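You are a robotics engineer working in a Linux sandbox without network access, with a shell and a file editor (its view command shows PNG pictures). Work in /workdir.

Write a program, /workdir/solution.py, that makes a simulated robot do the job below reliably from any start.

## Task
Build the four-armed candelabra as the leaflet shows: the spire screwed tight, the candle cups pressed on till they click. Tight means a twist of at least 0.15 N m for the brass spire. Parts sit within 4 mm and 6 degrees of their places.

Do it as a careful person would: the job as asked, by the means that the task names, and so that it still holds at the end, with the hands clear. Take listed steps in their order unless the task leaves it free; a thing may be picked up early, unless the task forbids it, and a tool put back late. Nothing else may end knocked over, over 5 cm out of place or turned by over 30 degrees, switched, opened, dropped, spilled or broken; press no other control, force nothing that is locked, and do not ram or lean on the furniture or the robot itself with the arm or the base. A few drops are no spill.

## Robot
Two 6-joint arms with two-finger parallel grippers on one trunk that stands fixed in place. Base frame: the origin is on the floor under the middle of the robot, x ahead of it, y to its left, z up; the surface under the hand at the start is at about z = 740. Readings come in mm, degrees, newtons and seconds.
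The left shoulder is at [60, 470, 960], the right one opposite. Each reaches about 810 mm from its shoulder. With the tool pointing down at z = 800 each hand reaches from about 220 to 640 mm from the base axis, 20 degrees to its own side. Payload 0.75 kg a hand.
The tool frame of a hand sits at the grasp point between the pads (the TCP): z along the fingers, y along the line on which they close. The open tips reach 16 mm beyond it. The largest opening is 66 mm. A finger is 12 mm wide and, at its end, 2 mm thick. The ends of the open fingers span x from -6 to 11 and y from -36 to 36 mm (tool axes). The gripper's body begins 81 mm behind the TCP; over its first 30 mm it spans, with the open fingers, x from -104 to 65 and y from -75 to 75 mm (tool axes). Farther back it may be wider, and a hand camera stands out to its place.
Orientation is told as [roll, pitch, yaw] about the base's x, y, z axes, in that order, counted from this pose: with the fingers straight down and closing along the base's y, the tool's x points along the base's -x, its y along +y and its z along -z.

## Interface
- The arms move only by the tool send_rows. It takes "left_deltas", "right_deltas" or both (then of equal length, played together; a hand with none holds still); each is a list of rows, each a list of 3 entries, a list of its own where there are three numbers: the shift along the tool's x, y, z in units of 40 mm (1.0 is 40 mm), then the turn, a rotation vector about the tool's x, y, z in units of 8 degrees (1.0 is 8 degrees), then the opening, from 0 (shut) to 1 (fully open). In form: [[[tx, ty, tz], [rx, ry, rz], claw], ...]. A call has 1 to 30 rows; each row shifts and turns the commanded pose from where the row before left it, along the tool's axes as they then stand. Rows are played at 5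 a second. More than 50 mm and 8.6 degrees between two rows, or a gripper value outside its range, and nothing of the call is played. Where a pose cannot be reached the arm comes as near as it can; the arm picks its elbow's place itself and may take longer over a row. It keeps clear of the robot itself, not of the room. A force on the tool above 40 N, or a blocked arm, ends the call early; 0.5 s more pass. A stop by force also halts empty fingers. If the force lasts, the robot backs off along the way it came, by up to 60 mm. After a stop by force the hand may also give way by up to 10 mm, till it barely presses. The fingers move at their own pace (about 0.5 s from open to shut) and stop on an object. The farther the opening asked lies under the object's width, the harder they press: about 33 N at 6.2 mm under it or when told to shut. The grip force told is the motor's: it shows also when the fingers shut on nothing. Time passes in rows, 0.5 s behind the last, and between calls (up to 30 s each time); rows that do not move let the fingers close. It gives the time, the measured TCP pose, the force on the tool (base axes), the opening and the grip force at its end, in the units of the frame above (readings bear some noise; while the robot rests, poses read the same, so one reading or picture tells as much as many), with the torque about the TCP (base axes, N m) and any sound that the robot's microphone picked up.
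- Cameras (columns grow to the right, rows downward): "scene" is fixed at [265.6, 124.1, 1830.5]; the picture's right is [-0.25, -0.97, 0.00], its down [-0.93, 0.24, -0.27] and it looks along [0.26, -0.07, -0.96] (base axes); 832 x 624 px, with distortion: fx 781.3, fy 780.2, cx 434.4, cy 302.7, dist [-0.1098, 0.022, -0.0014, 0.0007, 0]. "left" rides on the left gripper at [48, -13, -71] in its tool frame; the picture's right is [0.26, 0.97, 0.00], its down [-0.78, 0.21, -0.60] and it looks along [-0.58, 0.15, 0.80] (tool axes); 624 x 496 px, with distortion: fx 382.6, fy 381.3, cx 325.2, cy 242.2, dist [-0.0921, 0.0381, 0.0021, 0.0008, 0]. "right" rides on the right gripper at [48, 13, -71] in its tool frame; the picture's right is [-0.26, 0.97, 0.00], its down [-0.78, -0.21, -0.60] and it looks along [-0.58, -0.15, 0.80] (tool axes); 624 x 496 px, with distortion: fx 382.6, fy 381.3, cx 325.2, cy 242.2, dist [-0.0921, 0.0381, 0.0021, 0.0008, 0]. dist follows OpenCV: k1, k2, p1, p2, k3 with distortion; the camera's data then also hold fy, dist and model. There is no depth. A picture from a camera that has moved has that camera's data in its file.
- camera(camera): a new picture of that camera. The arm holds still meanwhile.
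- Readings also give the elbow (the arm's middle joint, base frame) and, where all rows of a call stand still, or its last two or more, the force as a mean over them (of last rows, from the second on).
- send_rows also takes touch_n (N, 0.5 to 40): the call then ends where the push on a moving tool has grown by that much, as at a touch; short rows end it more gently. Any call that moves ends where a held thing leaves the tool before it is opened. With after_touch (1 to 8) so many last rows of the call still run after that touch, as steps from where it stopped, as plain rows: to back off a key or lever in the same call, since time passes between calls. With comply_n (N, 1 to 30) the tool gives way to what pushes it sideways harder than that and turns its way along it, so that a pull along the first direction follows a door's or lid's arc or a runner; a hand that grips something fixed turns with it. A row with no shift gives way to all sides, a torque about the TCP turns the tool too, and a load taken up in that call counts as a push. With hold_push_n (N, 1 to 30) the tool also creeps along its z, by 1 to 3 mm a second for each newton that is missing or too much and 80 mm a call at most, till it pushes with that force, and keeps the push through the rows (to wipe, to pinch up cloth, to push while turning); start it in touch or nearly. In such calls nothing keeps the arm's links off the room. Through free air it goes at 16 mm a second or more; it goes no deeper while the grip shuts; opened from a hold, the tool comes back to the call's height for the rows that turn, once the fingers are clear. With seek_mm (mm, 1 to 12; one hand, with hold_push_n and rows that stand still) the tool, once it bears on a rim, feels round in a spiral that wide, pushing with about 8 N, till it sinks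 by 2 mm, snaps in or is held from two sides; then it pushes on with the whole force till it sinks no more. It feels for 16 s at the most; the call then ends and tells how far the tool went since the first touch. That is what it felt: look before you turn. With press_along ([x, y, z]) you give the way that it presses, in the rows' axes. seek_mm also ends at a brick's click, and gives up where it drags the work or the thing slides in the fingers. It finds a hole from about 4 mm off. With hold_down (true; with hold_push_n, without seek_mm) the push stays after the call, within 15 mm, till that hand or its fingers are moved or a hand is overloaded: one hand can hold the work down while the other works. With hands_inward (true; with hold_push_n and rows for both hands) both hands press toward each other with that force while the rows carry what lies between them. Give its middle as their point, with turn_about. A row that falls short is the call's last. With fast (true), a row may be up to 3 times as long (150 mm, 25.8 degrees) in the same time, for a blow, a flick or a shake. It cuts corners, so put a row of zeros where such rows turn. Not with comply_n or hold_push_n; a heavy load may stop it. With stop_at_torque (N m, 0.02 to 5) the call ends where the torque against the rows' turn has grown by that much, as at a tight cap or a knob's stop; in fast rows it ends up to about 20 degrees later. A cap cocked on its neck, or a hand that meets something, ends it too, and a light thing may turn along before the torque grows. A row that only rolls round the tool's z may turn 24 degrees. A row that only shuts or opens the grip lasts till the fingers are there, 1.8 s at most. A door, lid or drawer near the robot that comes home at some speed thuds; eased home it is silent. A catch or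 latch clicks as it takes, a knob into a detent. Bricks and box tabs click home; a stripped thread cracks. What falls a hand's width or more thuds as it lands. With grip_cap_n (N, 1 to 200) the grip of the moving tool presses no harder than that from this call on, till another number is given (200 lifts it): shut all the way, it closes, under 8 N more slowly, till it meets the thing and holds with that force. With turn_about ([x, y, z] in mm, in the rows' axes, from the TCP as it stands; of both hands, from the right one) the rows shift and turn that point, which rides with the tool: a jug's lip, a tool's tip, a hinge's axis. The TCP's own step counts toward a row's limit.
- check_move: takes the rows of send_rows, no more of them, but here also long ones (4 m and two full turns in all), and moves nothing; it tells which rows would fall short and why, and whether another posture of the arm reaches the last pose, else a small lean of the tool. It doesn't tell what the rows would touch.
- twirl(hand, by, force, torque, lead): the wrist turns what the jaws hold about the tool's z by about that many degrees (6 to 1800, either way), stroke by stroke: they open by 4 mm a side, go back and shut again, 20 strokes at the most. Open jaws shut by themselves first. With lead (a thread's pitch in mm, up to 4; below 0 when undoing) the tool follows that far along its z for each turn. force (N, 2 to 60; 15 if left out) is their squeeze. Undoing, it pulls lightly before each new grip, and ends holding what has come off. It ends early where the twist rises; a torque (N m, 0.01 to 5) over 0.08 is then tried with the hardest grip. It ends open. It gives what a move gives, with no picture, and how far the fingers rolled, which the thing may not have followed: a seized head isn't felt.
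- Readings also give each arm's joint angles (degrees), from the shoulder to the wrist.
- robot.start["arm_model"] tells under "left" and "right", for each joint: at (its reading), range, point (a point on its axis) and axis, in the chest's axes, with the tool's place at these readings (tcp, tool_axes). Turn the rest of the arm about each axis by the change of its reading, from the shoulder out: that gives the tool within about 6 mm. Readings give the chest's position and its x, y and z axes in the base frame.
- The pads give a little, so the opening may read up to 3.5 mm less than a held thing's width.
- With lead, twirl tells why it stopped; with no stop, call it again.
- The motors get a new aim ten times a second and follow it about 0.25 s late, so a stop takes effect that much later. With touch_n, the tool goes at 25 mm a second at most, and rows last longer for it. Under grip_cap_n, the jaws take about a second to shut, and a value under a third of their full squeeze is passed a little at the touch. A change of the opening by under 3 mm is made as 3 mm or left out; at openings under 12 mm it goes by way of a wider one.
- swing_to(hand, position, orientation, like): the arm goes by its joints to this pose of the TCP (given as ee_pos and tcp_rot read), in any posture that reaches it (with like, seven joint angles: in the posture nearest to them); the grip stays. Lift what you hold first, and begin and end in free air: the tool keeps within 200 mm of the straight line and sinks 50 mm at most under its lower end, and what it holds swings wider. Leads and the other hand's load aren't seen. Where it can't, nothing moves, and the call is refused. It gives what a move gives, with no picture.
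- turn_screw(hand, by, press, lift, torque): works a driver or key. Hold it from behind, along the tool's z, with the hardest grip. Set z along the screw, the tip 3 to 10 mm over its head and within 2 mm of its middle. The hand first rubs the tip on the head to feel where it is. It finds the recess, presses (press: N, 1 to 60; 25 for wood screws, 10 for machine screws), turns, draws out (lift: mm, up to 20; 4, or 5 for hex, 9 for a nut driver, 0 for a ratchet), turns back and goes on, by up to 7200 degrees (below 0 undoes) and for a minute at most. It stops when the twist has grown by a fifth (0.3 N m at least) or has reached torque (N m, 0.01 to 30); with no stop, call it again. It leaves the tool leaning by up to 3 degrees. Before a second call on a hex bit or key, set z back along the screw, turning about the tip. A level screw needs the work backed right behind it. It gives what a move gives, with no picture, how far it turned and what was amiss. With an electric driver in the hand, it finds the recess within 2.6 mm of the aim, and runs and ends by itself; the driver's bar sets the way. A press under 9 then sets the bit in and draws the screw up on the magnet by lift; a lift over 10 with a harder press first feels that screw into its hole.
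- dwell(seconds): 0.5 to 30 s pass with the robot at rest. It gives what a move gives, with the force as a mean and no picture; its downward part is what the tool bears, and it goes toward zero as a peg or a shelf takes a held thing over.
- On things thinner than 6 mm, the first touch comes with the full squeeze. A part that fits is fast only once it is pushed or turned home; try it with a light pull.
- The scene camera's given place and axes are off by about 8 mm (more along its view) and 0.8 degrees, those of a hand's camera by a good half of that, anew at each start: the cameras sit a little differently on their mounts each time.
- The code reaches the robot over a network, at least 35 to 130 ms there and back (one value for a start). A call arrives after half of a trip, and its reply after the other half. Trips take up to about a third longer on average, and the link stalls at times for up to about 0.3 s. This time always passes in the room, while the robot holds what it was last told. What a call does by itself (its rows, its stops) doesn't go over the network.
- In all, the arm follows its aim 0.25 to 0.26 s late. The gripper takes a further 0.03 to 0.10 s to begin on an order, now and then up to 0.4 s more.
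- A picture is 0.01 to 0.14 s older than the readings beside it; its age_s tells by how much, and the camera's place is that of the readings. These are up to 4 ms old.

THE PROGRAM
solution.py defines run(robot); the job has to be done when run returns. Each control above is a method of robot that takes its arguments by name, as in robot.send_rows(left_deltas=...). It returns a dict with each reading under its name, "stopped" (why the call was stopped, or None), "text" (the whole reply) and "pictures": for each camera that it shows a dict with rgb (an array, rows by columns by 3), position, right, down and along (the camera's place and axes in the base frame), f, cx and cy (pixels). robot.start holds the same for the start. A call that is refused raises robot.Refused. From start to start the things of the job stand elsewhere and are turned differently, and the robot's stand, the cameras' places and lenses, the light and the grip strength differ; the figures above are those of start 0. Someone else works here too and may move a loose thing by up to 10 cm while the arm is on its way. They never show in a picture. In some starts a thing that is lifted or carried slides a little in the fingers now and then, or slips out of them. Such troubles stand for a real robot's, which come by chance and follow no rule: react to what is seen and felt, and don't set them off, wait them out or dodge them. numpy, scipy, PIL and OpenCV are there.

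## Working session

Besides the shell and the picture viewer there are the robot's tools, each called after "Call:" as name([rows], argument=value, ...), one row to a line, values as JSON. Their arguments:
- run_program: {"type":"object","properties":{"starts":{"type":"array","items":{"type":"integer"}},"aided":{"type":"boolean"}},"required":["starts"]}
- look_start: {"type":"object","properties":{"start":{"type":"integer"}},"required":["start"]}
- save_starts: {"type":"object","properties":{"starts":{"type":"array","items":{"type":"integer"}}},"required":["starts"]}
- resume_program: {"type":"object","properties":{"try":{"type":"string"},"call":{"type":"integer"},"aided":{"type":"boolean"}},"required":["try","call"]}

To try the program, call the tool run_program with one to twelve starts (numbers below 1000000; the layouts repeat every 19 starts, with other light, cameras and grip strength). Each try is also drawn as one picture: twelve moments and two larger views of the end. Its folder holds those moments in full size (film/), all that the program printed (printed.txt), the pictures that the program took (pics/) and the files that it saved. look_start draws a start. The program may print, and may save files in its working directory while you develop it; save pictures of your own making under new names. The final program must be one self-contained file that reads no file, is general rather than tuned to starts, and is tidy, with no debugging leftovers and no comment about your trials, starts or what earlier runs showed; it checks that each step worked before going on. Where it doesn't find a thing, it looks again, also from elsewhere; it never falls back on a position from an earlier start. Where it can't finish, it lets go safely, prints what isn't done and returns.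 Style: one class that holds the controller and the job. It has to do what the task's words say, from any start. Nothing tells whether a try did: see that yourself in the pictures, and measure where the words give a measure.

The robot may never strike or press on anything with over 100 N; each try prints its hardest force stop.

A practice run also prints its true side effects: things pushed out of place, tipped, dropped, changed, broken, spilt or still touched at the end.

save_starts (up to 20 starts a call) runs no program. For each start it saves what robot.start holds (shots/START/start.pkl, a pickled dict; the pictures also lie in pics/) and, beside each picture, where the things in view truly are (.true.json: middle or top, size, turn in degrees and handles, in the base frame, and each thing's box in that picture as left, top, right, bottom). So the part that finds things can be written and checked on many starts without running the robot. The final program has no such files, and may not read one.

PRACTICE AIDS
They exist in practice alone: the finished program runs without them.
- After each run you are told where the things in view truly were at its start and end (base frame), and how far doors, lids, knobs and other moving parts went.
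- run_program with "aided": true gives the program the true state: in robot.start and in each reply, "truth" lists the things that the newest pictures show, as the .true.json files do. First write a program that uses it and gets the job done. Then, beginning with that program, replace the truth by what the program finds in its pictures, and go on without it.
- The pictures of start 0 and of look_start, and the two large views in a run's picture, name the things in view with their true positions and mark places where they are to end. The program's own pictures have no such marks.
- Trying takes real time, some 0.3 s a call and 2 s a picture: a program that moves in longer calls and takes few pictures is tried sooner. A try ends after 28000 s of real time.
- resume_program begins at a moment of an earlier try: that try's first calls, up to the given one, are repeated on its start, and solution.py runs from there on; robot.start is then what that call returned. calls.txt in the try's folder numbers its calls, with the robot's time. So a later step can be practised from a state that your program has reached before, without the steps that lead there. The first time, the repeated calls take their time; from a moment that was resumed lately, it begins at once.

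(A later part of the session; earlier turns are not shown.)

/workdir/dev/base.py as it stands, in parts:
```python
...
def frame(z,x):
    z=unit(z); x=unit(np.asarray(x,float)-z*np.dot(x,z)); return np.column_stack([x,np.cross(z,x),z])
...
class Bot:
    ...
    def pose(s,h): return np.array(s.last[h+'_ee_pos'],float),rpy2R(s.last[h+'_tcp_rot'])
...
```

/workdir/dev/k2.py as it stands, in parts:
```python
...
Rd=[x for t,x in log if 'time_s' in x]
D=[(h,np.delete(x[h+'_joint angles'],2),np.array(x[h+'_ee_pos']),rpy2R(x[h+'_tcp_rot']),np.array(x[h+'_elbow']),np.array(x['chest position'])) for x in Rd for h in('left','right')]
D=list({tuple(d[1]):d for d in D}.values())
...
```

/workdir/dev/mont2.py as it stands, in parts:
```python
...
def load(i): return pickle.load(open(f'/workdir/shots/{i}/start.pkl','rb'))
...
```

View /workdir/view/a.png

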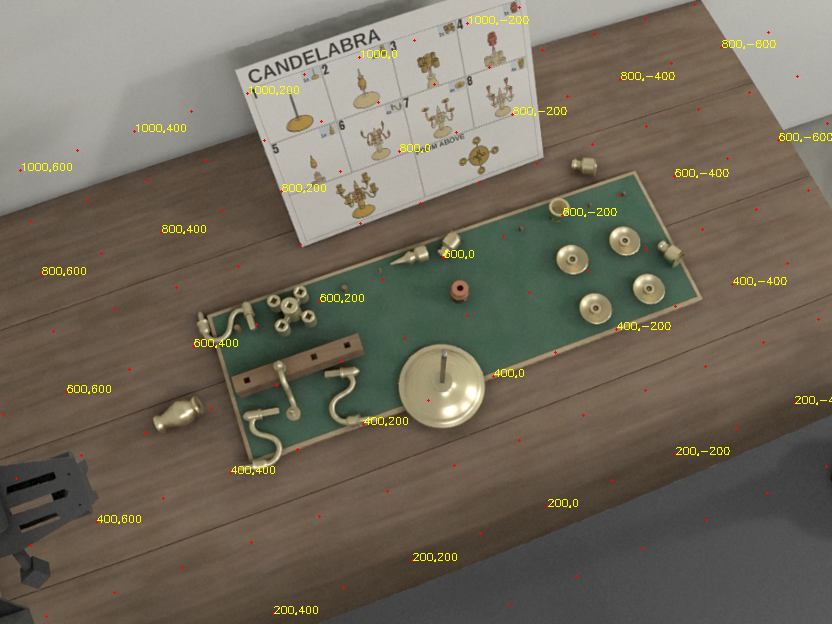

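```bash
mkdir -p /workdir/src; cd /workdir; cat > src/a_kin.py <<'E'
"""Builds the four-armed candelabra with two soft arms and three cameras.

The robot first calibrates its joints and cameras from its own pictures. It then finds the
parts by fitting their outlines to the pictures, and assembles them in the leaflet's order.
Lengths are in mm, angles in radians; a pose is a 4 x 4 matrix in the base frame.
"""
from types import SimpleNamespace

import cv2
import numpy as np
from scipy import sparse
from scipy.spatial import cKDTree
from scipy.spatial.transform import Rotation

rad = np.radians
HANDS = ("left", "right")
SIDE = {"left": -1, "right": 1}
OTHER = {"left": "right", "right": "left"}
UP = np.array([0.0, 0.0, 1.0])
TABLE = 740.0
OPEN = 66.0

# ---------------------------------------------------------------- poses


def unit(v):
    v = np.asarray(v, float)
    return v / np.maximum(np.linalg.norm(v, axis=-1, keepdims=True), 1e-12)


def norm(v):
    return np.linalg.norm(v, axis=-1)


def turn(axis, angle):
    """Poses that turn about the x (0), y (1) or z (2) axis."""
    angle = np.asarray(angle, float)
    out = np.tile(np.eye(4), angle.shape + (1, 1))
    i, j = (axis + 1) % 3, (axis + 2) % 3
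    out[..., i, i] = out[..., j, j] = np.cos(angle)
    out[..., j, i] = np.sin(angle)
    out[..., i, j] = -np.sin(angle)
    return out


def shift(x, y, z):
    x, y, z = np.broadcast_arrays(x, y, z)
    out = np.tile(np.eye(4), x.shape + (1, 1))
    out[..., :3, 3] = np.stack([x, y, z], -1)
    return out


def pose_of(rotation, place):
    out = shift(*place)
    out[:3, :3] = rotation
    return out


def facing(z, x, place):
    """The pose with this z axis whose x axis is nearest to x."""
    z = unit(z)
    x = unit(x - z * np.dot(x, z))
    return pose_of(np.column_stack([x, np.cross(z, x), z]), place)


def invert(pose):
    out = np.array(pose, float)
    out[..., :3, :3] = np.swapaxes(pose[..., :3, :3], -1, -2)
    out[..., :3, 3] = -np.einsum("...ji,...j->...i", pose[..., :3, :3], pose[..., :3, 3])
    return out


def carry(pose, points):
    return points @ np.swapaxes(pose[..., :3, :3], -1, -2) + pose[..., None, :3, 3]


def nudged(pose, step):
    """The pose shifted by step[:3] and turned about its origin by step[3:], in base axes."""
    return pose_of(Rotation.from_rotvec(step[3:]).as_matrix() @ pose[:3, :3], pose[:3, 3] + step[:3])


def step_between(start, end):
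    spin = Rotation.from_matrix(end[:3, :3] @ start[:3, :3].T).as_rotvec()
    return np.r_[end[:3, 3] - start[:3, 3], spin]


def angle_between(a, b):
    return np.arccos(np.clip(np.sum(unit(a) * unit(b), -1), -1, 1))


# ---------------------------------------------------------------- the arms

UPPER_ARM, ELBOW_CRANK, FOREARM, HAND_LENGTH = 305.9, rad(11.23), 300.0, 199.75
JOINT_MIN = rad([-170, -100, 4, -171, -101, -171])
JOINT_MAX = rad([170, 69.5, 174, 171, 122, 171])
FINGERS_DOWN = np.diag([-1.0, 1.0, -1.0])


def shoulder(hand):
    return np.array([60.0, -470.0 * SIDE[hand], 960.0])


def links(hand, q):
    """Poses of the elbow, the wrist and the tool for joint angles q (..., 6)."""
    q, s = np.asarray(q, float), SIDE[hand]
    crank = shift(UPPER_ARM * np.sin(ELBOW_CRANK), 0, UPPER_ARM * np.cos(ELBOW_CRANK))
    elbow = shift(*shoulder(hand)) @ turn(2, s * q[..., 0]) @ turn(1, q[..., 1]) @ crank
    elbow = elbow @ turn(1, q[..., 2] - np.pi / 2)
    wrist = elbow @ shift(FOREARM, 0, 0) @ turn(0, s * q[..., 3])
    tool = wrist @ turn(1, q[..., 4]) @ turn(0, s * q[..., 5]) @ shift(HAND_LENGTH, 0, 0)
    return elbow, wrist, tool @ turn(1, np.pi / 2)


def forward(hand, q):
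    return links(hand, q)[2]


def inverse(hand, tool, wrist_sign):
    """Joint angles for tool poses, with the wrist bent to one side; NaN beyond the arm's length."""
    s = SIDE[hand]
    w = tool[..., :3, 3] - HAND_LENGTH * tool[..., :3, 2] - shoulder(hand)
    bearing, r, d = np.arctan2(w[..., 1], w[..., 0]), norm(w[..., :2]), norm(w)
    with np.errstate(invalid="ignore"):
        at_shoulder = np.arccos((UPPER_ARM**2 + d**2 - FOREARM**2) / (2 * UPPER_ARM * d))
        at_elbow = np.arccos((UPPER_ARM**2 + FOREARM**2 - d**2) / (2 * UPPER_ARM * FOREARM))
    q2 = np.arctan2(r, w[..., 2]) - at_shoulder - ELBOW_CRANK
    q3 = np.pi - at_elbow + ELBOW_CRANK
    m = turn(1, np.pi / 2 - q2 - q3) @ turn(2, -bearing) @ tool @ turn(1, -np.pi / 2)
    q4 = np.arctan2(wrist_sign * m[..., 1, 0], -wrist_sign * m[..., 2, 0])
    q5 = wrist_sign * np.arccos(np.clip(m[..., 0, 0], -1, 1))
    q6 = np.arctan2(wrist_sign * m[..., 0, 1], wrist_sign * m[..., 0, 2])
    return np.stack([s * bearing, q2, q3, s * q4, q5, s * q6], -1)


def jacobian(hand, q):
    """How the tool's place and turn follow each joint (6 x 6)."""
    tool, moved = forward(hand, q), forward(hand, q + 1e-5 * np.eye(6))
    return np.column_stack([step_between(tool, m) for m in moved]) / 1e-5


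def gravity_torque(hand, q):
    """Rough torque of the arm's own weight on each joint, in N m."""
    def energy(angles):
        elbow, wrist, tool = links(hand, angles)
        gripper = tool[..., 2, 3] - 110 * tool[..., 2, 2] - 8 * tool[..., 2, 0]
        return 9.81e-3 * (0.83 * elbow[..., 2, 3] + 0.48 * wrist[..., 2, 3] + 0.7 * gripper)
    q = np.asarray(q, float)[..., None, :]
    return (energy(q) - energy(q + 1e-4 * np.eye(6))) / 1e-4


def read_pose(reply, hand):
    spin = Rotation.from_euler("xyz", reply[hand + "_tcp_rot"], degrees=True).as_matrix()
    return pose_of(spin @ FINGERS_DOWN, reply[hand + "_ee_pos"])


def read_joints(reply, hand):
    """Motor angles, refined beyond their rounding by the finer reading of the tool's place."""
    q = rad(np.delete(reply[hand + "_joint angles"], 2))
    weight = 1 / np.r_[[0.07] * 3, rad([0.04] * 9)]
    lever = np.vstack([jacobian(hand, q), np.eye(6)])
    miss = np.r_[step_between(forward(hand, q), read_pose(reply, hand)), np.zeros(6)]
    return q + np.linalg.lstsq(lever * weight[:, None], miss * weight, rcond=None)[0]
E
cat > dev/design.py <<'E'
import sys,pickle; sys.path.insert(0,'/workdir/src'); sys.path.insert(0,'/workdir/dev')
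from a_kin import *
import cv2
np.set_printoptions(precision=2,suppress=True,linewidth=200)
V,X=pickle.load(open('runs/006_start6/sfm.pkl','rb'))
for q in ([40,35,60,0,85,20],[50,0,110,50,-40,20]): print(gravity_torque('left',rad(q)))
rng=np.random.default_rng(0)
X=X[(X[:,0]>250)&(X[:,0]<900)&(X[:,2]>730)&(X[:,2]<1030)]; X=X[rng.choice(len(X),350,replace=False)]+[0,-40,0]
leaf=(X[:,0]>705)&(X[:,2]>760); print(leaf.mean()); Nn=np.where(leaf[:,None],[-.866,0,.5],[0,0,1.])
MT={v['cam']:v for v in V}
M={'left':pose_of(np.array([[0.2554,0.9668,0],[-0.7761,0.2048,-0.5965],[-0.5766,0.1527,0.8026]]).T,[48,-13,-71]),'right':pose_of(np.array([[-0.2554,0.9668,0],[-0.7761,-0.2048,-0.5965],[-0.5766,-0.1527,0.8026]]).T,[48,13,-71])}
mask={}
for h in HANDS:
    m=np.zeros((496,624),np.uint8)
    for P in ([(0,200),(195,130),(195,190),(60,496),(0,496)],[(425,200),(450,190),(624,330),(624,496),(470,496)]):
        P=np.array(P); 
        if h=='right': P[:,0]=640-P[:,0]
        cv2.fillPoly(m,[P],1)
    mask[h]=m
def seen(h,C,P):
    Y=carry(invert(C),P); u=Y[:,:2]/np.maximum(Y[:,2:],1)*382+[325,242]; ok=(Y[:,2]>50)&(u[:,0]>10)&(u[:,0]<614)&(u[:,1]>10)&(u[:,1]<486)
    ok[ok]=mask[h][u[ok,1].astype(int),u[ok,0].astype(int)]==0
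    return ok,Y
BODY=np.array([[x,y,z] for x in(-104,65) for y in(-75,75) for z in(-81,-111)]+[[0,y,16] for y in(-36,36)]+[[0,0,-240]],float)
G=np.array([[x,y,760] for x in range(300,761,50) for y in range(-480,501,50)],float); G=G[np.minimum(norm(G[:,:2]-[60,470]),norm(G[:,:2]-[60,-470]))<770]
def cam(h,q,x): return nudged(forward(h,q+x[:6])@M[h],np.zeros(6))@nudged(np.eye(4),x[6:])
NP=24+3*len(X)
def info(q):
    out=[];IG=np.zeros((len(G),3,3))
    for k,h in enumerate(HANDS):
        C=cam(h,q,np.zeros(12)); ok,Y=seen(h,C,X); d=unit(C[:3,3]-X); ok&=((d*Nn).sum(1)>.55)&(Y[:,2]<560)
        ok&=np.random.default_rng(k).random(len(X))<.7
        idx=np.nonzero(ok)[0]
        if len(idx)<12: return None
        Y=Y[ok]; Jy=np.zeros((len(Y),2,3)); Jy[:,0,0]=Jy[:,1,1]=382/Y[:,2]; Jy[:,:,2]=-382*Y[:,:2]/Y[:,2:]**2
        Jx=Jy@C[:3,:3].T; Jc=np.concatenate([-Jx,np.cross(Jx,(X[ok]-C[:3,3])[:,None])],2)
        D=np.column_stack([step_between(C,cam(h,q,1e-5*e))/1e-5 for e in np.eye(12)])
        J=np.zeros((len(Y),2,NP+6)); J[:,:,12*k:12*k+12]=Jc@D; J[:,:,-6:]=Jc
        for a,i in enumerate(idx): J[a,:,24+3*i:27+3*i]=Jx[a]
        out.append(sparse.csr_matrix(J.reshape(-1,NP+6)/.35))
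        ok,Y=seen(h,C,G); d=unit(C[:3,3]-G); IG+=(ok*(d[:,2]>.6)*d[:,2]**2/(norm(Y)/382)**2)[:,None,None]*(np.eye(3)-d[:,:,None]*d[:,None])
    return out,IG
def addH(H,Js):
    H=H.copy()
    for J in Js:
        A=(J.T@J).toarray(); B=A[:-6,-6:]; H+=A[:-6,:-6]-B@np.linalg.solve(A[-6:,-6:]+np.diag(1/np.r_[[.3]*3,rad([.06]*3)]**2),B.T)
    return H
W=[]
while len(W)<60:
    T=shift(rng.uniform(280,620),rng.uniform(-100,400),rng.uniform(760,950))@turn(2,rng.uniform(-2,1))@turn(1,np.pi-rng.uniform(0,1.4))@turn(2,rng.choice([0,np.pi]))
    q=inverse('left',T,rng.choice([1,-1]))
    if (q>JOINT_MIN).all() and (q<JOINT_MAX).all(): W.append(jacobian('left',q)[:3])
W=np.array(W); Q=np.einsum('nij,nik->jk',W,W)/len(W)
def cost(H,IG):
    from scipy.linalg import cho_factor,cho_solve
    S=cho_solve(cho_factor(H),np.eye(NP)[:,:24])[:24]
    v=(np.trace(S[:6,:6]@Q)+np.trace(S[12:18,12:18]@Q))/2+(np.trace(S[6:9,6:9])+np.trace(S[18:21,18:21]))/2
    c=np.sqrt(np.trace(np.linalg.inv(IG+np.eye(3)*.02),axis1=1,axis2=2)).mean()
    return np.sqrt(v)+.25*c,np.sqrt(v),c
C=[]
while len(C)<260:
    tg=np.array([rng.uniform(420,800),rng.uniform(-100,380),750]); c=np.array([rng.uniform(280,640),rng.uniform(-30,480),rng.uniform(1020,1200)])
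    T=facing(tg-c,rng.normal(size=3),c)@invert(M['left']); B=carry(T,BODY)
    if B[:,2].min()<985 or ((B[:,0]>700)&(B[:,2]<1060)).any() or B[:,1].min()<-120: continue
    q=inverse('left',T,1)
    if not((q>JOINT_MIN+.1).all() and (q<JOINT_MAX-.1).all()) or q[4]<.35 or abs(q[3])>2.0 or abs(q[5])>2.1 or q[2]<.45: continue
    q=rad(np.degrees(q).round()); I=info(q)
    if I: C.append((q,I))
H0=np.diag(1/np.r_[np.tile(np.r_[rad([2]*6),[5]*3,rad([.4]*3)],2),[300]*3*len(X)]**2)
sel=[]; H=H0; IG=0
for n in range(9):
    sub=rng.choice(len(C),70,replace=False)
    r=[cost(addH(H,C[i][1][0]),IG+C[i][1][1]) for i in sub]; b=int(np.argmin([a[0] for a in r])); i=sub[b]
    sel.append(i); H=addH(H,C[i][1][0]); IG=IG+C[i][1][1]; print(np.degrees(C[i][0]),np.array(r[b]),forward('left',C[i][0])[:3,3],flush=True)
import itertools
qs=np.array([C[i][0] for i in sel]); park=rad([0,-20,100,0,80,0]); P=np.vstack([park,qs]); Dm=np.abs(P[:,None]-P[None]).max(2)
best=min(itertools.permutations(range(1,10)),key=lambda p:Dm[0,p[0]]+Dm[p[-1],0]+sum(Dm[a,b] for a,b in zip(p,p[1:])))
print(np.degrees(P[list(best)]).round().astype(int).tolist()); R=P[[0,*best,0]]
for a,b in zip(R,R[1:]):
    B=carry(forward('left',a+(b-a)*np.linspace(0,1,20)[:,None]),BODY); print(B[...,2].min().round(),B[...,1].min().round(),B[...,0].max().round(),np.degrees(np.abs(a-b).max()).round())
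E
time python3 dev/design.py
```

```text
[0.   7.87 3.51 0.02 0.05 0.  ]
[0.   4.94 3.77 0.33 0.41 0.05]
0.5142857142857142
[43. 23. 74. 23. 40. 59.] [20.07 17.39 10.72] [ 469.94   19.12 1040.4 ]
[-16. -18. 131.  78.  62.  68.] [9.31 7.43 7.54] [ 407.55  390.19 1076.15]
[  76.   18.   84.  -64.   77. -117.] [3.9  2.51 5.55] [ 343.21   57.22 1071.78]
[ 44.  32.  49. -44. 104. -92.] [2.5  1.52 3.89] [ 498.74  233.48 1084.55]
[ 21.  -6. 103.  10.  92.  12.] [2.05 1.3  3.02] [ 322.77  332.   1033.79]
[ 35.  43.  29. -21.  81. -92.] [1.72 1.02 2.8 ] [ 608.55  172.21 1066.  ]
[ -8.   9.  90.  64.  40. 105.] [1.54 0.95 2.36] [ 615.17  431.49 1120.57]
[ 10.  42.  39.  42.  84. 101.] [1.39 0.85 2.15] [ 613.09  237.5  1047.5 ]
[ 65.  -0. 114. -74.  86. -46.] [1.31 0.79 2.06] [ 370.54  257.28 1082.18]
[[21, -6, 103, 10, 92, 12], [-16, -18, 131, 78, 62, 68], [-8, 9, 90, 64, 40, 105], [10, 42, 39, 42, 84, 101], [43, 23, 74, 23, 40, 59], [65, 0, 114, -74, 86, -46], [76, 18, 84, -64, 77, -117], [44, 32, 49, -44, 104, -92], [35, 43, 29, -21, 81, -92]]
1013.0 250.0 464.0 21.0
996.0 250.0 473.0 68.0
1000.0 357.0 646.0 41.0
1026.0 225.0 684.0 51.0
1003.0 -13.0 685.0 44.0
954.0 -13.0 559.0 105.0
986.0 -50.0 403.0 71.0
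996.0 -50.0 558.0 35.0
1037.0 39.0 645.0 23.0
1037.0 40.0 645.0 92.0
real	0m38.146s
user	1m8.379s
sys	0m4.114s
```

```bash
cd /workdir; cat > src/b_cam.py <<'E'


# ---------------------------------------------------------------- cameras and calibration


def project(view, points):
    """Pixels and depths of points in the base frame."""
    local = (points - view.pose[:3, 3]) @ view.pose[:3, :3]
    depth = local[..., 2]
    x, y = (np.clip(local[..., i] / np.maximum(depth, 1.0), -1.5, 1.5) for i in (0, 1))
    k1, k2, p1, p2, k3 = view.dist
    r2 = x * x + y * y
    gain = 1 + r2 * (k1 + r2 * (k2 + r2 * k3))
    u = x * gain + 2 * p1 * x * y + p2 * (r2 + 2 * x * x)
    v = y * gain + 2 * p2 * x * y + p1 * (r2 + 2 * y * y)
    return np.stack([u * view.lens[0, 0] + view.lens[0, 2], v * view.lens[1, 1] + view.lens[1, 2]], -1), depth


def undistort(view, pixels):
    pixels = np.asarray(pixels, float).reshape(-1, 1, 2)
    return cv2.undistortPointsIter(pixels, view.lens, view.dist, None, None, (3, 30, 1e-9))[:, 0]


def told_camera_pose(picture):
    return facing(np.array(picture["along"]), np.array(picture["right"]), picture["position"])


def keypoints(view):
    grey = cv2.cvtColor(view.rgb, cv2.COLOR_RGB2GRAY)
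    marks, codes = cv2.SIFT_create(1500, contrastThreshold=0.012).detectAndCompute(grey, None)
    pixels = np.array([m.pt for m in marks]) - 0.25
    return pixels, undistort(view, pixels), np.sqrt(codes / codes.sum(1, keepdims=True))


def feature_tracks(views):
    """Marks seen in several views: view index, track index and ideal image point of each sighting."""
    marks = [keypoints(v) for v in views]
    first = np.cumsum([0] + [len(m[0]) for m in marks])
    pairs = []
    for i, (pixels_a, rays_a, codes_a) in enumerate(marks):
        for j, (pixels_b, rays_b, codes_b) in enumerate(marks[:i]):
            likeness = codes_a @ codes_b.T
            a, b = np.arange(len(codes_a)), likeness.argmax(1)
            mutual, best = likeness.argmax(0)[b] == a, likeness[a, b]
            likeness[a, b] = 0
            keep = mutual & (1 - best < 0.6 * (1 - likeness.max(1))) & (norm(pixels_a - pixels_b[b]) > 3)
            a, b = a[keep], b[keep]
            if len(a) < 16:
                continue
            _, fits = cv2.findEssentialMat(rays_a[a], rays_b[b], np.eye(3), cv2.RANSAC, 0.999, 0.002)
            if fits is not None and fits.sum() >= 14:
                pairs.append(np.c_[a + first[i], b + first[j]][fits[:, 0] > 0])
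    pairs = np.concatenate(pairs)
    graph = sparse.coo_matrix((np.ones(len(pairs)), pairs.T), (first[-1],) * 2)
    track = sparse.csgraph.connected_components(graph, directed=False)[1]
    view = np.repeat(np.arange(len(views)), np.diff(first))
    sightings = np.bincount(track)
    distinct = np.bincount(np.unique(np.c_[track, view], axis=0)[:, 0])
    keep = ((sightings >= 2) & (sightings == distinct))[track]
    rays = np.concatenate([m[1] for m in marks])
    return view[keep], np.unique(track[keep], return_inverse=True)[1], rays[keep]


def adjust_bundle(views, cameras_at, spread):
    """Finds the errors (of this prior spread) under which cameras_at(errors) makes the views agree.

    Returns the errors, their covariance, the marks' places and each view's count of sightings."""
    view, track, rays = feature_tracks(views)
    count, size, focal = len(views), len(spread), np.array([v.lens[0, 0] for v in views])[view]
    errors, jitter = np.zeros(size), np.zeros((count, 6))
    prior = 1 / np.r_[spread, np.tile(np.r_[[0.25] * 3, rad([0.05] * 3)], count)] ** 2
    poses = cameras_at(errors)
    sight = unit(np.einsum("nij,nj->ni", poses[view, :3, :3], np.c_[rays, np.ones(len(rays))]))
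    across = np.eye(3) - sight[:, :, None] * sight[:, None]
    normal, pull = np.tile(1e-3 * np.eye(3), (track.max() + 1, 1, 1)), np.tile([0.65, 0, 0.78], (track.max() + 1, 1))
    np.add.at(normal, track, across)
    np.add.at(pull, track, np.einsum("nij,nj->ni", across, poses[view, :3, 3]))
    places = np.linalg.solve(normal, pull[..., None])[..., 0]
    rows = np.arange(len(view) + 1)
    for sweep in range(36):
        bare = cameras_at(errors)
        if sweep % 6 == 0:
            lever = np.column_stack([np.ravel([step_between(a, b) for a, b in zip(bare, cameras_at(errors + e))])
                                     for e in 1e-5 * np.eye(size)]) / 1e-5
            lever = np.hstack([lever, np.eye(6 * count)])
        poses = np.array([nudged(p, j) for p, j in zip(bare, jitter)])[view]
        offset = places[track] - poses[:, :3, 3]
        local = np.einsum("nji,nj->ni", poses[:, :3, :3], offset)
        depth = np.maximum(local[:, 2:], 30)
        miss = (local[:, :2] / depth - rays) * focal[:, None]
        weight = 1 / (0.35 * np.sqrt(1 + (norm(miss) / max(0.5, 30 * 0.8**sweep)) ** 2))
        slope = np.concatenate([np.tile(np.eye(2), (len(view), 1, 1)), -(local[:, :2] / depth)[..., None]], 2)
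        by_place = slope @ np.swapaxes(poses[:, :3, :3], 1, 2) * (focal * weight / depth[:, 0])[:, None, None]
        by_camera = np.concatenate([-by_place, np.cross(by_place, offset[:, None])], 2)
        miss_weighted = (miss * weight[:, None]).ravel()
        cam = sparse.bsr_matrix((by_camera, view, rows), (2 * len(view), 6 * count)).tocsr()
        mark = sparse.bsr_matrix((by_place, track, rows), (2 * len(view), places.size)).tocsr()
        normal = np.tile(2e-4 * np.eye(3), (len(places), 1, 1))
        np.add.at(normal, track, np.swapaxes(by_place, 1, 2) @ by_place)
        loose = sparse.bsr_matrix((np.linalg.inv(normal), np.arange(len(places)), np.arange(len(places) + 1)))
        tie, mark_pull = cam.T @ mark, mark.T @ miss_weighted
        stiffness = lever.T @ (cam.T @ cam - tie @ loose @ tie.T).toarray() @ lever + np.diag(prior)
        pull = lever.T @ (cam.T @ miss_weighted - tie @ (loose @ mark_pull)) + prior * np.r_[errors, jitter.ravel()]
        step = -np.linalg.solve(stiffness, pull)
        errors, jitter = errors + step[:size], jitter + step[size:].reshape(-1, 6)
        places = places - (loose @ (mark_pull + tie.T @ (lever @ step))).reshape(-1, 3)
    good = norm(miss) < 1
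    sure = np.bincount(track[good], minlength=len(places)) >= 3
    return SimpleNamespace(errors=errors, covariance=np.linalg.inv(stiffness)[:size, :size], marks=places[sure],
                           sightings=np.bincount(view[good], minlength=count), jitter=jitter)
E
cat > src/m_ctl.py <<'E'


# ---------------------------------------------------------------- the controller and the job

PARK = rad([0, -20, 100, 0, 80, 0])
SURVEY = rad([[21, -6, 103, 10, 92, 12], [-16, -18, 131, 78, 62, 68], [-8, 9, 90, 64, 40, 105],
              [10, 42, 39, 42, 84, 101], [43, 23, 74, 23, 40, 59], [35, 43, 29, -21, 81, -92],
              [44, 32, 49, -44, 104, -92], [76, 18, 84, -64, 77, -117], [65, 0, 114, -74, 86, -46]])
# Per arm: joint offsets, wrist backlash, then the camera's shift and turn on its mount.
ARM_SPREAD = np.r_[rad([2, 1.5, 1.5, 3, 2, 2, 0.15, 0.15]), [5.0] * 3, rad([0.4] * 3)]
SCENE_SPREAD = np.r_[[12.0] * 3, rad([1.0] * 3)]
# A joint rests off its command by sag (per N m of load) and, against its motion, by friction.
SAG = rad([0, 0.17, 0.15, 0.5, 0.7, 0.5])
FRICTION, LOAD_FRICTION = rad([0.26, 0.10, 0.13, 0.08, 0.08, 0.15]), rad([0, 0.096, 0.096, 0, 0, 0])


class Trouble(Exception):
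    """A step did not work out."""


class CandelabraBuilder:
    """Controls the two arms and builds the candelabra."""

    def __init__(self, robot):
        self.robot, self.reply = robot, robot.start
        self.arms = {}
        for hand in HANDS:
            q = read_joints(self.reply, hand)
            mount = invert(read_pose(self.reply, hand)) @ told_camera_pose(robot.start["pictures"][hand])
            self.arms[hand] = SimpleNamespace(
                q=q, command=q - SAG * gravity_torque(hand, q), mount=mount, errors=np.zeros(len(ARM_SPREAD)),
                lag=np.zeros((2, 6)), usual_lag=np.zeros((2, 6)), opening=OPEN, held=None, grip=None)
        self.scene_errors = np.zeros(6)
        self.setup()

    # ------------------------------------------------------------ readings

    def call(self, control, **arguments):
        self.reply = getattr(self.robot, control)(**arguments)
        for hand, arm in self.arms.items():
            arm.q = read_joints(self.reply, hand)
        return self.reply

    def joint_error(self, hand, q, errors=None):
        """By how much the links lie off the motors' angles q."""
        errors = self.arms[hand].errors if errors is None else errors
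        play = np.tanh(gravity_torque(hand, q) / 0.05) * np.r_[0, 0, 0, errors[6:8], 0]
        return errors[:6] + play

    def joints(self, hand):
        return self.arms[hand].q + self.joint_error(hand, self.arms[hand].q)

    def tool(self, hand):
        return forward(hand, self.joints(hand))

    def mount(self, hand, errors=None):
        arm = self.arms[hand]
        return nudged(arm.mount, (arm.errors if errors is None else errors)[8:])

    def gap(self, hand):
        return self.reply[hand + "_finger_gap"]

    def snap(self, camera):
        """A new picture with its calibrated camera."""
        picture = self.robot.camera(camera=camera)["pictures"][camera]
        lens = np.array([[picture["f"], 0, picture["cx"]], [0, picture["fy"], picture["cy"]], [0, 0, 1.0]])
        view = SimpleNamespace(camera=camera, rgb=picture["rgb"], lens=lens, dist=np.array(picture["dist"], float),
                               told=told_camera_pose(picture), motors={h: self.arms[h].q for h in HANDS},
                               gaps={h: self.gap(h) for h in HANDS}, maps=None)
        return self.locate(view)

    def locate(self, view):
        view.joints = {h: q + self.joint_error(h, q) for h, q in view.motors.items()}
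        view.tools = {h: forward(h, q) for h, q in view.joints.items()}
        view.pose = (nudged(view.told, self.scene_errors) if view.camera == "scene"
                     else view.tools[view.camera] @ self.mount(view.camera))
        return view

    # ------------------------------------------------------------ motion

    def rest_error(self, hand, q, rising):
        """Where joints come to rest, from their command, after rising or falling to q."""
        torque, lag = gravity_torque(hand, q), self.arms[hand].lag
        friction = FRICTION + LOAD_FRICTION * np.abs(torque)
        return SAG * torque + np.where(rising, lag[1] - friction, lag[0] + friction)

    def rows_to(self, hand, commands):
        """Rows that take the commanded pose through these joint commands."""
        arm, rows = self.arms[hand], []
        for goal in commands:
            start, whole = arm.command, step_between(forward(hand, arm.command), forward(hand, goal))
            pieces = int(max(norm(whole[:3]) / 46, norm(whole[3:]) / rad(8.2))) + 1
            poses = forward(hand, np.linspace(start, goal, pieces + 1))
            for a, b in zip(poses, poses[1:]):
                step = step_between(np.eye(4), invert(a) @ b)
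                rows.append([(step[:3] / 40).tolist(), (step[3:] / rad(8)).tolist(), arm.opening / OPEN])
            arm.command = goal
        return rows

    def play(self, hand, rows, **options):
        """Plays rows. After a stop the command is taken anew from where the arm stands."""
        arm = self.arms[hand]
        for first in range(0, len(rows), 30):
            stopped = self.call("send_rows", **{hand + "_deltas": rows[first:first + 30]}, **options)["stopped"]
            if stopped:
                arm.command = arm.q - SAG * gravity_torque(hand, arm.q)
                return stopped
        return None

    def follow(self, hand, path, free=True, **options):
        """Takes the links through these joint angles, each joint led by its friction."""
        arm = self.arms[hand]
        path = np.atleast_2d(path)
        path = path - self.joint_error(hand, path)
        at, error, commands = arm.q, arm.q - arm.command, []
        driven, rising = np.zeros(6, bool), np.zeros(6, bool)
        far = np.abs(path - arm.q).max(0) > rad(6)
        arm.lag = np.where(far, arm.usual_lag, arm.lag)
        for q in path:
            moves = np.abs(q - at) > rad([0.015, 0.015, 0.02, 0.05, 0.04, 0.12])
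            rising, driven = np.where(moves, q > at, rising), driven | moves
            error, at = np.where(driven, self.rest_error(hand, q, rising), error), np.where(moves, q, at)
            commands.append(at - error)
        stopped = self.play(hand, self.rows_to(hand, commands), **options)
        if free and not stopped:
            surprise = np.where(driven, np.clip(arm.q - at, -rad(0.8), rad(0.8)), 0)
            side = (rising.astype(int), np.arange(6))
            arm.lag[side] += surprise
            arm.usual_lag[side] += 0.3 * far * (arm.lag[side] - arm.usual_lag[side])
        return stopped

    def solve(self, hand, tool):
        return inverse(hand, tool, np.sign(self.arms[hand].q[4]))

    def glide(self, hand, goal, pace=12.0, free=True, **options):
        """Moves the tool along a straight line, by pace mm a row."""
        start = self.tool(hand)
        step = step_between(start, goal)
        count = int(max(norm(step[:3]) / pace, norm(step[3:]) / rad(5))) + 1
        path = self.solve(hand, np.array([nudged(start, step * i / count) for i in range(1, count + 1)]))
        if not np.isfinite(path).all() or np.abs(np.diff(path, axis=0, prepend=[self.joints(hand)])).max() > 0.6:
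            raise Trouble("a straight move is out of reach")
        return self.follow(hand, path, free, **options)

    def settle(self, hand, goal, within=0.4, tries=6):
        """Corrects the tool till it is that near to the goal; returns how near it came."""
        for attempt in range(tries + 1):
            step = step_between(self.tool(hand), goal)
            miss = max(norm(step[:3]), 40 * norm(step[3:]))
            if miss < within or attempt == tries or self.glide(hand, goal):
                return miss

    def sweep(self, hand, corners):
        """Goes by the joints through these postures, easing in and out."""
        route = np.vstack([self.joints(hand), corners])
        fine = np.concatenate([np.linspace(a, b, 40, endpoint=False) for a, b in zip(route, route[1:])] + [route[-1:]])
        poses = forward(hand, fine)
        steps = np.array([step_between(a, b) for a, b in zip(poses, poses[1:])])
        cost = np.max([norm(steps[:, :3]) / 42, norm(steps[:, 3:]) / rad(7.8),
                       np.abs(np.diff(fine, axis=0)).max(1) / rad(9)], 0)
        along = np.r_[0, np.cumsum(cost + 1e-9)]
        ease = min(0.45, along[-1] / 3)
        marks = np.r_[np.linspace(ease, along[-1] - ease, int(along[-1] - 2 * ease) + 2), along[-1]]
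        return self.follow(hand, np.column_stack([np.interp(marks, along, fine[:, j]) for j in range(6)]))

    # ------------------------------------------------------------ calibration

    def calibrate(self, views):
        """Finds the joints' offsets and the cameras' true places from marks that the views share."""
        size = len(ARM_SPREAD)
        share = {"left": slice(0, size), "right": slice(size, 2 * size), "scene": slice(2 * size, None)}

        def camera_at(view, errors):
            if view.camera == "scene":
                return nudged(view.told, errors)
            hand, q = view.camera, view.motors[view.camera]
            return forward(hand, q + self.joint_error(hand, q, errors)) @ self.mount(hand, errors)

        result = adjust_bundle(views, lambda errors: np.array([camera_at(v, errors[share[v.camera]]) for v in views]),
                               np.r_[ARM_SPREAD, ARM_SPREAD, SCENE_SPREAD])
        for hand in HANDS:
            self.arms[hand].errors = result.errors[share[hand]]
        self.scene_errors = result.errors[share["scene"]]
        for view in views:
            self.locate(view)
        return result
E
cat > dev/harness.py <<'E'


import pickle, time, os, traceback
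np.set_printoptions(precision=2, suppress=True, linewidth=200)
class Dev(CandelabraBuilder):
    def __init__(self, robot):
        self.all_views=[]; self.calls=[]; self.t0=time.time(); self.ncall=0
        super().__init__(robot)
    def call(self, control, **a):
        r=super().call(control, **a); self.ncall+=1
        self.calls.append((control,{k:v for k,v in a.items() if 'deltas' not in k},{k:v for k,v in r.items() if k not in('pictures','text','truth')},{h:(x.q,x.command) for h,x in self.arms.items()}))
        if r['stopped']: print('   STOP',control,r['stopped'])
        if 'sound' in r['text'] or 'hear' in r['text']: print('   SOUND',[l for l in r['text'].split('\n') if 'sound' in l or 'hear' in l])
        return r
    def snap(self, camera):
        v=super().snap(camera); v.n=len(self.all_views); v.ncall=self.ncall; self.all_views.append(v); return v
    def dump(self, name='log.pkl'):
        for v in self.all_views: v.maps=None
        pickle.dump(dict(start=self.robot.start,views=self.all_views,calls=self.calls,arms=self.arms,scene=self.scene_errors),open(name,'wb'))
E
cat > dev/exp1.py <<'E'
Dev.setup=lambda self: None
def run(robot):
    b=Dev(robot); rng=np.random.default_rng(0)
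    try:
        for h in HANDS: b.sweep(h,[PARK])
        views=[b.snap('scene')]
        for h in HANDS:
            for q in SURVEY:
                b.sweep(h,[q]); views.append(b.snap(h))
            b.sweep(h,[PARK])
        print('survey',time.time()-b.t0,b.reply['time_s']); t=time.time()
        r=b.calibrate(views); print('cal',time.time()-t,r.sightings,len(r.marks),np.abs(r.jitter[:,:3]).mean())
        for h in HANDS: e=b.arms[h].errors; print(h,np.degrees(e[:8]),e[8:11],np.degrees(e[11:]),'lag',np.degrees(b.arms[h].usual_lag).ravel())
        print(b.scene_errors[:3],np.degrees(b.scene_errors[3:]))
        if robot.start['pictures']['scene']['position'][0]<0: return
        for h in HANDS:
            for k in range(3):
                T=shift(rng.uniform(300,420),-SIDE[h]*rng.uniform(150,250),1000)@turn(2,SIDE[h]*rng.uniform(0,1.5))@turn(1,np.pi-rng.uniform(0,.9))
                b.sweep(h,[inverse(h,T,1)]); out=[]
                for d in ([0,0,-30],[1.5,-1,0],[0,0,-10],[-1,0,-3]):
                    T=shift(*d)@T; o=[]
                    for i in range(6):
                        b.glide(h,T); s=step_between(T,b.tool(h)); o.append(norm(s[:3]))
                        if o[-1]<.3: break
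                    out.append(np.round(o,1).tolist())
                print(h,out)
            b.sweep(h,[PARK])
    finally: b.dump()
E
cat > dev/mk.sh <<'E'
#!/bin/bash
cd /workdir; cat src/[a-y]_*.py > dev/core.py
if [ -n "$1" ]; then cat dev/core.py dev/harness.py "$@" > solution.py; else cat dev/core.py src/z_run.py > solution.py; fi
python3 -m py_compile solution.py
E
chmod +x dev/mk.sh; dev/mk.sh dev/exp1.py; python3 - <<'E'
import sys; sys.path.insert(0,'/workdir/dev')
from core import *
BODY=np.array([[x,y,z] for x in(-104,65) for y in(-75,75) for z in(-81,-111)]+[[0,y,16] for y in(-36,36)]+[[0,0,-240]],float)
R=np.vstack([PARK,SURVEY,PARK])
for a,b in zip(R,R[1:]):
    B=carry(forward('left',a+(b-a)*np.linspace(0,1,20)[:,None]),BODY); print(B[...,2].min().round(),B[...,1].min().round(),B[...,0].max().round(),np.degrees(np.abs(a-b).max()).round())
E
```

```text
1013.0 250.0 464.0 21.0
996.0 250.0 473.0 68.0
1000.0 357.0 646.0 41.0
1026.0 225.0 684.0 51.0
1003.0 -13.0 685.0 44.0
1003.0 -16.0 645.0 151.0
1037.0 39.0 645.0 23.0
996.0 -50.0 558.0 35.0
986.0 -50.0 403.0 71.0
986.0 104.0 483.0 74.0
```

Call:
run_program(starts=[0,1,2])

```text
start 0: the program ran to its end; ended at 213 s after 186 calls; force stops 0; side effects: none; picture: runs/007_start0/film.png
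truly, at the start (base frame, mm): candelabra foot middle [481.0, 10.0, 845.0], turned -88.0 degrees; baluster stem middle [566.0, 341.0, 785.0], turned -148.0 degrees; four-way hub middle [595.0, 248.0, 772.0], turned -43.0 degrees; copper knop middle [617.0, -91.0, 769.0], turned 166.0 degrees; scroll arm middle [409.0, 400.0, 754.0], turned -75.0 degrees; drip pan middle [451.0, -181.0, 765.0], turned -88.0 degrees; scroll arm middle [427.0, 113.0, 756.0], turned 178.0 degrees; drip pan middle [453.0, -271.0, 765.0], turned -88.0 degrees; scroll arm middle [431.0, 351.0, 761.0], turned 100.0 degrees; drip pan middle [536.0, -179.0, 765.0], turned -88.0 degrees; scroll arm middle [394.0, 266.0, 756.0], turned -106.0 degrees; drip pan middle [538.0, -269.0, 765.0], turned -88.0 degrees; brass spire middle [563.0, 116.0, 762.0], turned 52.0 degrees; candle cup middle [541.0, -111.0, 765.0], turned -99.0 degrees; candle cup middle [616.0, -187.0, 771.0], turned -88.0 degrees; candle cup middle [474.0, -96.0, 765.0], turned -173.0 degrees
truly, at the end (base frame, mm): candelabra foot middle [481.0, 10.0, 845.0], turned -88.0 degrees; baluster stem middle [566.0, 341.0, 785.0], turned -148.0 degrees; four-way hub middle [595.0, 248.0, 772.0], turned -43.0 degrees; copper knop middle [617.0, -91.0, 769.0], turned 166.0 degrees; scroll arm middle [409.0, 400.0, 754.0], turned -75.0 degrees; drip pan middle [451.0, -181.0, 765.0], turned -88.0 degrees; scroll arm middle [427.0, 113.0, 756.0], turned 178.0 degrees; drip pan middle [453.0, -271.0, 765.0], turned -88.0 degrees; scroll arm middle [431.0, 351.0, 761.0], turned 100.0 degrees; drip pan middle [536.0, -179.0, 765.0], turned -88.0 degrees; scroll arm middle [394.0, 266.0, 756.0], turned -106.0 degrees; drip pan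 middle [538.0, -269.0, 765.0], turned -88.0 degrees; brass spire middle [563.0, 116.0, 762.0], turned 52.0 degrees; candle cup middle [541.0, -111.0, 765.0], turned -99.0 degrees; candle cup middle [616.0, -187.0, 771.0], turned -88.0 degrees; candle cup middle [474.0, -96.0, 765.0], turned -173.0 degrees
survey 68.54240131378174 66.9
cal 26.22101068496704 [444 187 215 181 146 513 300 152 198 240  91 205 195 152 440 388 125 179 220] 654 0.12509598349652779
left [-0.61 -0.25 -0.48  2.6  -0.17 -1.62 -0.05  0.02] [-4.76  3.69  7.55] [-0.38 -0.46  0.05] lag [ 0.17  0.07 -0.03  0.17  0.02  0.23  0.04  0.21 -0.05 -0.24  0.22 -0.13]
right [-0.73 -0.85  0.66  1.01 -0.24 -0.53 -0.07  0.01] [ 2.71  3.53 -2.54] [-0.28  0.22 -0.04] lag [ 0.22  0.14 -0.1   0.21  0.03  0.17  0.05  0.25  0.03 -0.24 -0.02 -0.13]
[-5.55  0.92  0.25] [-0.22 -0.23 -0.66]
left [[2.0, 1.2, 1.8, 0.8, 0.8, 0.6], [0.7, 1.2, 0.9, 0.6, 0.6, 1.1], [2.4, 1.1, 1.4, 0.5, 1.9, 2.0], [0.7, 0.4, 2.0, 1.0, 1.6, 0.4]]
left [[1.6, 3.2, 1.6, 1.7, 1.7, 0.9], [0.6, 1.3, 0.8, 1.3, 1.3, 2.1], [2.4, 2.3, 1.4, 0.9, 1.8, 0.8], [1.8, 2.4, 1.5, 1.0, 1.3, 0.8]]
left [[0.5, 2.0, 0.9, 1.0, 1.0, 1.1], [0.9, 1.0, 0.8, 1.0, 0.8, 0.9], [1.9, 1.0, 1.8, 1.3, 1.1, 1.1], [1.3, 1.6, 0.8, 0.3]]
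right [[3.8, 4.2, 7.5, 1.0, 0.9, 0.9], [2.1, 2.4, 0.3], [0.7, 2.0, 0.8, 0.9, 1.0, 0.7], [0.6, 0.9, 1.5, 1.1, 0.8, 0.6]]
right [[2.6, 1.7, 2.6, 2.6, 2.5, 1.2], [1.8, 0.9, 0.5, 1.7, 0.3], [1.0, 0.5, 1.2, 1.1, 0.1], [1.0, 2.2, 2.3, 0.9, 1.2, 1.3]]
right [[1.0, 1.8, 1.9, 1.1, 0.7, 1.0], [1.4, 1.0, 1.0, 0.9, 0.7, 0.9], [1.9, 1.1, 1.2, 1.7, 1.1, 0.9], [0.3, 1.2, 1.2, 0.9, 1.1, 1.1]]

start 1: the program ran to its end; ended at 220 s after 185 calls; force stops 0; side effects: none; picture: runs/007_start1/film.png
truly, at the start (base frame, mm): candelabra foot middle [490.0, 21.0, 845.0], turned 89.0 degrees; baluster stem middle [617.0, 425.0, 760.0], turned -170.0 degrees; four-way hub middle [609.0, 244.0, 772.0], turned -46.0 degrees; copper knop middle [567.0, -93.0, 769.0], turned 164.0 degrees; scroll arm middle [439.0, 373.0, 754.0], turned -31.0 degrees; drip pan middle [446.0, -178.0, 765.0], turned -91.0 degrees; scroll arm middle [434.0, 222.0, 760.0], turned -124.0 degrees; drip pan middle [445.0, -268.0, 765.0], turned -91.0 degrees; scroll arm middle [444.0, 149.0, 760.0], turned -162.0 degrees; drip pan middle [531.0, -180.0, 765.0], turned -91.0 degrees; scroll arm middle [485.0, 186.0, 794.0], turned 179.0 degrees; drip pan middle [529.0, -270.0, 765.0], turned -91.0 degrees; brass spire middle [614.0, -28.0, 763.0], turned -16.0 degrees; candle cup middle [602.0, -210.0, 765.0], turned 123.0 degrees; candle cup middle [630.0, 54.0, 765.0], turned -156.0 degrees; candle cup middle [423.0, -119.0, 765.0], turned -36.0 degrees
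truly, at the end (base frame, mm): candelabra foot middle [490.0, 21.0, 845.0], turned 89.0 degrees; baluster stem middle [617.0, 425.0, 760.0], turned -170.0 degrees; four-way hub middle [609.0, 244.0, 772.0], turned -46.0 degrees; copper knop middle [567.0, -93.0, 769.0], turned 164.0 degrees; scroll arm middle [439.0, 373.0, 754.0], turned -31.0 degrees; drip pan middle [446.0, -178.0, 765.0], turned -91.0 degrees; scroll arm middle [434.0, 222.0, 760.0], turned -124.0 degrees; drip pan middle [445.0, -268.0, 765.0], turned -91.0 degrees; scroll arm middle [444.0, 149.0, 760.0], turned -162.0 degrees; drip pan middle [531.0, -180.0, 765.0], turned -91.0 degrees; scroll arm middle [485.0, 186.0, 794.0], turned 179.0 degrees; drip pan middle [529.0, -270.0, 765.0], turned -91.0 degrees; brass spire middle [614.0, -28.0, 763.0], turned -16.0 degrees; candle cup middle [602.0, -210.0, 765.0], turned 123.0 degrees; candle cup middle [630.0, 54.0, 765.0], turned -156.0 degrees; candle cup middle [423.0, -119.0, 765.0], turned -36.0 degrees
survey 71.66026425361633 68.8
cal 25.20479702949524 [537  90 150  93 106 372 233  98 199 206 155 278 228 156 464 404 213 377 311] 660 0.09596486302427265
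left [-0.07 -0.31 -0.11  1.08 -0.67  0.22 -0.01 -0.01] [ 6.54 -1.43 -9.31] [-0.55  0.06 -0.01] lag [ 0.08  0.05  0.11  0.2   0.05  0.24  0.04  0.2   0.01 -0.26 -0.08 -0.12]
right [ 0.29 -0.42 -0.08 -1.75  0.75  3.05  0.11  0.03] [-1.11 -1.92  3.75] [ 0.01 -0.38  0.13] lag [ 0.1   0.01  0.21  0.15  0.02  0.21 -0.01 -0.06  0.17 -0.22 -0.15 -0.21]
[-7.93 -3.91  4.59] [ 0.03 -0.91 -0.16]
left [[1.3, 2.1, 2.0, 1.5, 0.5, 1.2], [0.2], [1.5, 1.0, 1.7, 1.8, 1.7, 1.1], [0.8, 1.4, 1.1, 1.1, 1.3, 1.2]]
left [[1.2, 1.0, 1.0, 0.4, 0.4, 0.7], [1.3, 1.5, 0.2], [1.0, 1.3, 0.9, 1.0, 1.0, 0.9], [0.5, 0.5, 0.8, 1.0, 2.2, 1.4]]
left [[0.8, 1.0, 1.0, 1.8, 0.4, 1.1], [1.1, 1.2, 0.4, 0.6, 0.9, 0.6], [0.4, 0.4, 0.6, 0.8, 1.5, 1.6], [0.6, 1.2, 0.4, 0.3, 0.6, 0.5]]
right [[1.2, 2.2, 1.5, 1.9, 1.6, 2.4], [0.7, 1.5, 0.8, 0.8, 0.9, 0.8], [1.9, 2.2, 0.4, 0.9, 1.9, 1.6], [1.9, 0.8, 1.3, 0.9, 1.9, 2.1]]
right [[1.7, 1.5, 1.2, 0.9, 1.7, 0.8], [1.1, 1.5, 1.3, 1.1, 0.9, 0.7], [0.9, 2.7, 1.6, 1.6, 0.7, 0.9], [1.7, 2.8, 2.7, 3.9, 1.0, 2.8]]
right [[1.2, 1.9, 1.7, 1.0, 1.6, 1.1], [0.9, 1.1, 1.1, 0.7, 1.0, 1.1], [0.7, 0.8, 1.3, 1.6, 0.7, 1.1], [1.1, 0.7, 1.0, 0.6, 0.6, 0.4]]

start 2: the program ran to its end; ended at 70 s after 41 calls; force stops 0; side effects: none; picture: runs/007_start2/film.png
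truly, at the start (base frame, mm): candelabra foot middle [520.0, -41.0, 845.0], turned -79.0 degrees; baluster stem middle [633.0, 353.0, 785.0], turned -41.0 degrees; four-way hub middle [464.0, 363.0, 771.0], turned 174.0 degrees; copper knop middle [552.0, 150.0, 769.0], turned -176.0 degrees; scroll arm middle [402.0, 159.0, 757.0], turned 98.0 degrees; drip pan middle [454.0, -194.0, 765.0], turned -89.0 degrees; scroll arm middle [628.0, 219.0, 758.0], turned 153.0 degrees; drip pan middle [456.0, -284.0, 765.0], turned -89.0 degrees; scroll arm middle [480.0, 221.0, 794.0], turned -179.0 degrees; drip pan middle [539.0, -193.0, 765.0], turned -89.0 degrees; scroll arm middle [508.0, 92.0, 760.0], turned 113.0 degrees; drip pan middle [541.0, -283.0, 765.0], turned -89.0 degrees; brass spire middle [558.0, 104.0, 762.0], turned 127.0 degrees; candle cup middle [630.0, -39.0, 765.0], turned 122.0 degrees; candle cup middle [641.0, 36.0, 765.0], turned 156.0 degrees; candle cup middle [595.0, -332.0, 765.0], turned 53.0 degrees
truly, at the end (base frame, mm): candelabra foot middle [520.0, -41.0, 845.0], turned -79.0 degrees; baluster stem middle [633.0, 353.0, 785.0], turned -41.0 degrees; four-way hub middle [464.0, 363.0, 771.0], turned 174.0 degrees; copper knop middle [552.0, 150.0, 769.0], turned -176.0 degrees; scroll arm middle [402.0, 159.0, 757.0], turned 98.0 degrees; drip pan middle [454.0, -194.0, 765.0], turned -89.0 degrees; scroll arm middle [628.0, 219.0, 758.0], turned 153.0 degrees; drip pan middle [456.0, -284.0, 765.0], turned -89.0 degrees; scroll arm middle [480.0, 221.0, 794.0], turned -179.0 degrees; drip pan middle [539.0, -193.0, 765.0], turned -89.0 degrees; scroll arm middle [508.0, 92.0, 760.0], turned 113.0 degrees; drip pan middle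 [541.0, -283.0, 765.0], turned -89.0 degrees; brass spire middle [558.0, 104.0, 762.0], turned 127.0 degrees; candle cup middle [630.0, -39.0, 765.0], turned 122.0 degrees; candle cup middle [641.0, 36.0, 765.0], turned 156.0 degrees; candle cup middle [595.0, -332.0, 765.0], turned 53.0 degrees
survey 73.0380117893219 70.4
cal 25.89287281036377 [ 63 117 152 137 110 420 223  98 188 165 109 297 265 191 453 440 306 366 359] 642 0.11826364823689167
left [-0.57  0.18  0.13  0.82  1.69 -1.29  0.02 -0.01] [0.75 3.1  1.24] [-0.32 -0.16  0.03] lag [ 0.13  0.35  0.15  0.19  0.03  0.44  0.04 -0.    0.05 -0.23 -0.16 -0.09]
right [ 0.68  0.18  0.25 -1.2   0.21  0.03 -0.    0.03] [ 5.89  2.71 -2.67] [-0.17 -0.08 -0.01] lag [ 0.04  0.13  0.2   0.11 -0.02  0.31  0.06 -0.16  0.25 -0.16 -0.24 -0.16]
[  5.42 -16.52  -2.4 ] [ 0.38 -0.2   0.23]
```

```bash
ls -la --time-style=full-iso /workdir/runs/*/printed.txt | tail -3
```

```text
-rw-r--r-- 1 agent agent 1313 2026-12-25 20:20:28.198135311 +0000 /workdir/runs/007_start0/printed.txt
-rw-r--r-- 1 agent agent 1308 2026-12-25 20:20:32.071622544 +0000 /workdir/runs/007_start1/printed.txt
-rw-r--r-- 1 agent agent  540 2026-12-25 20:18:44.058130919 +0000 /workdir/runs/007_start2/printed.txt
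```

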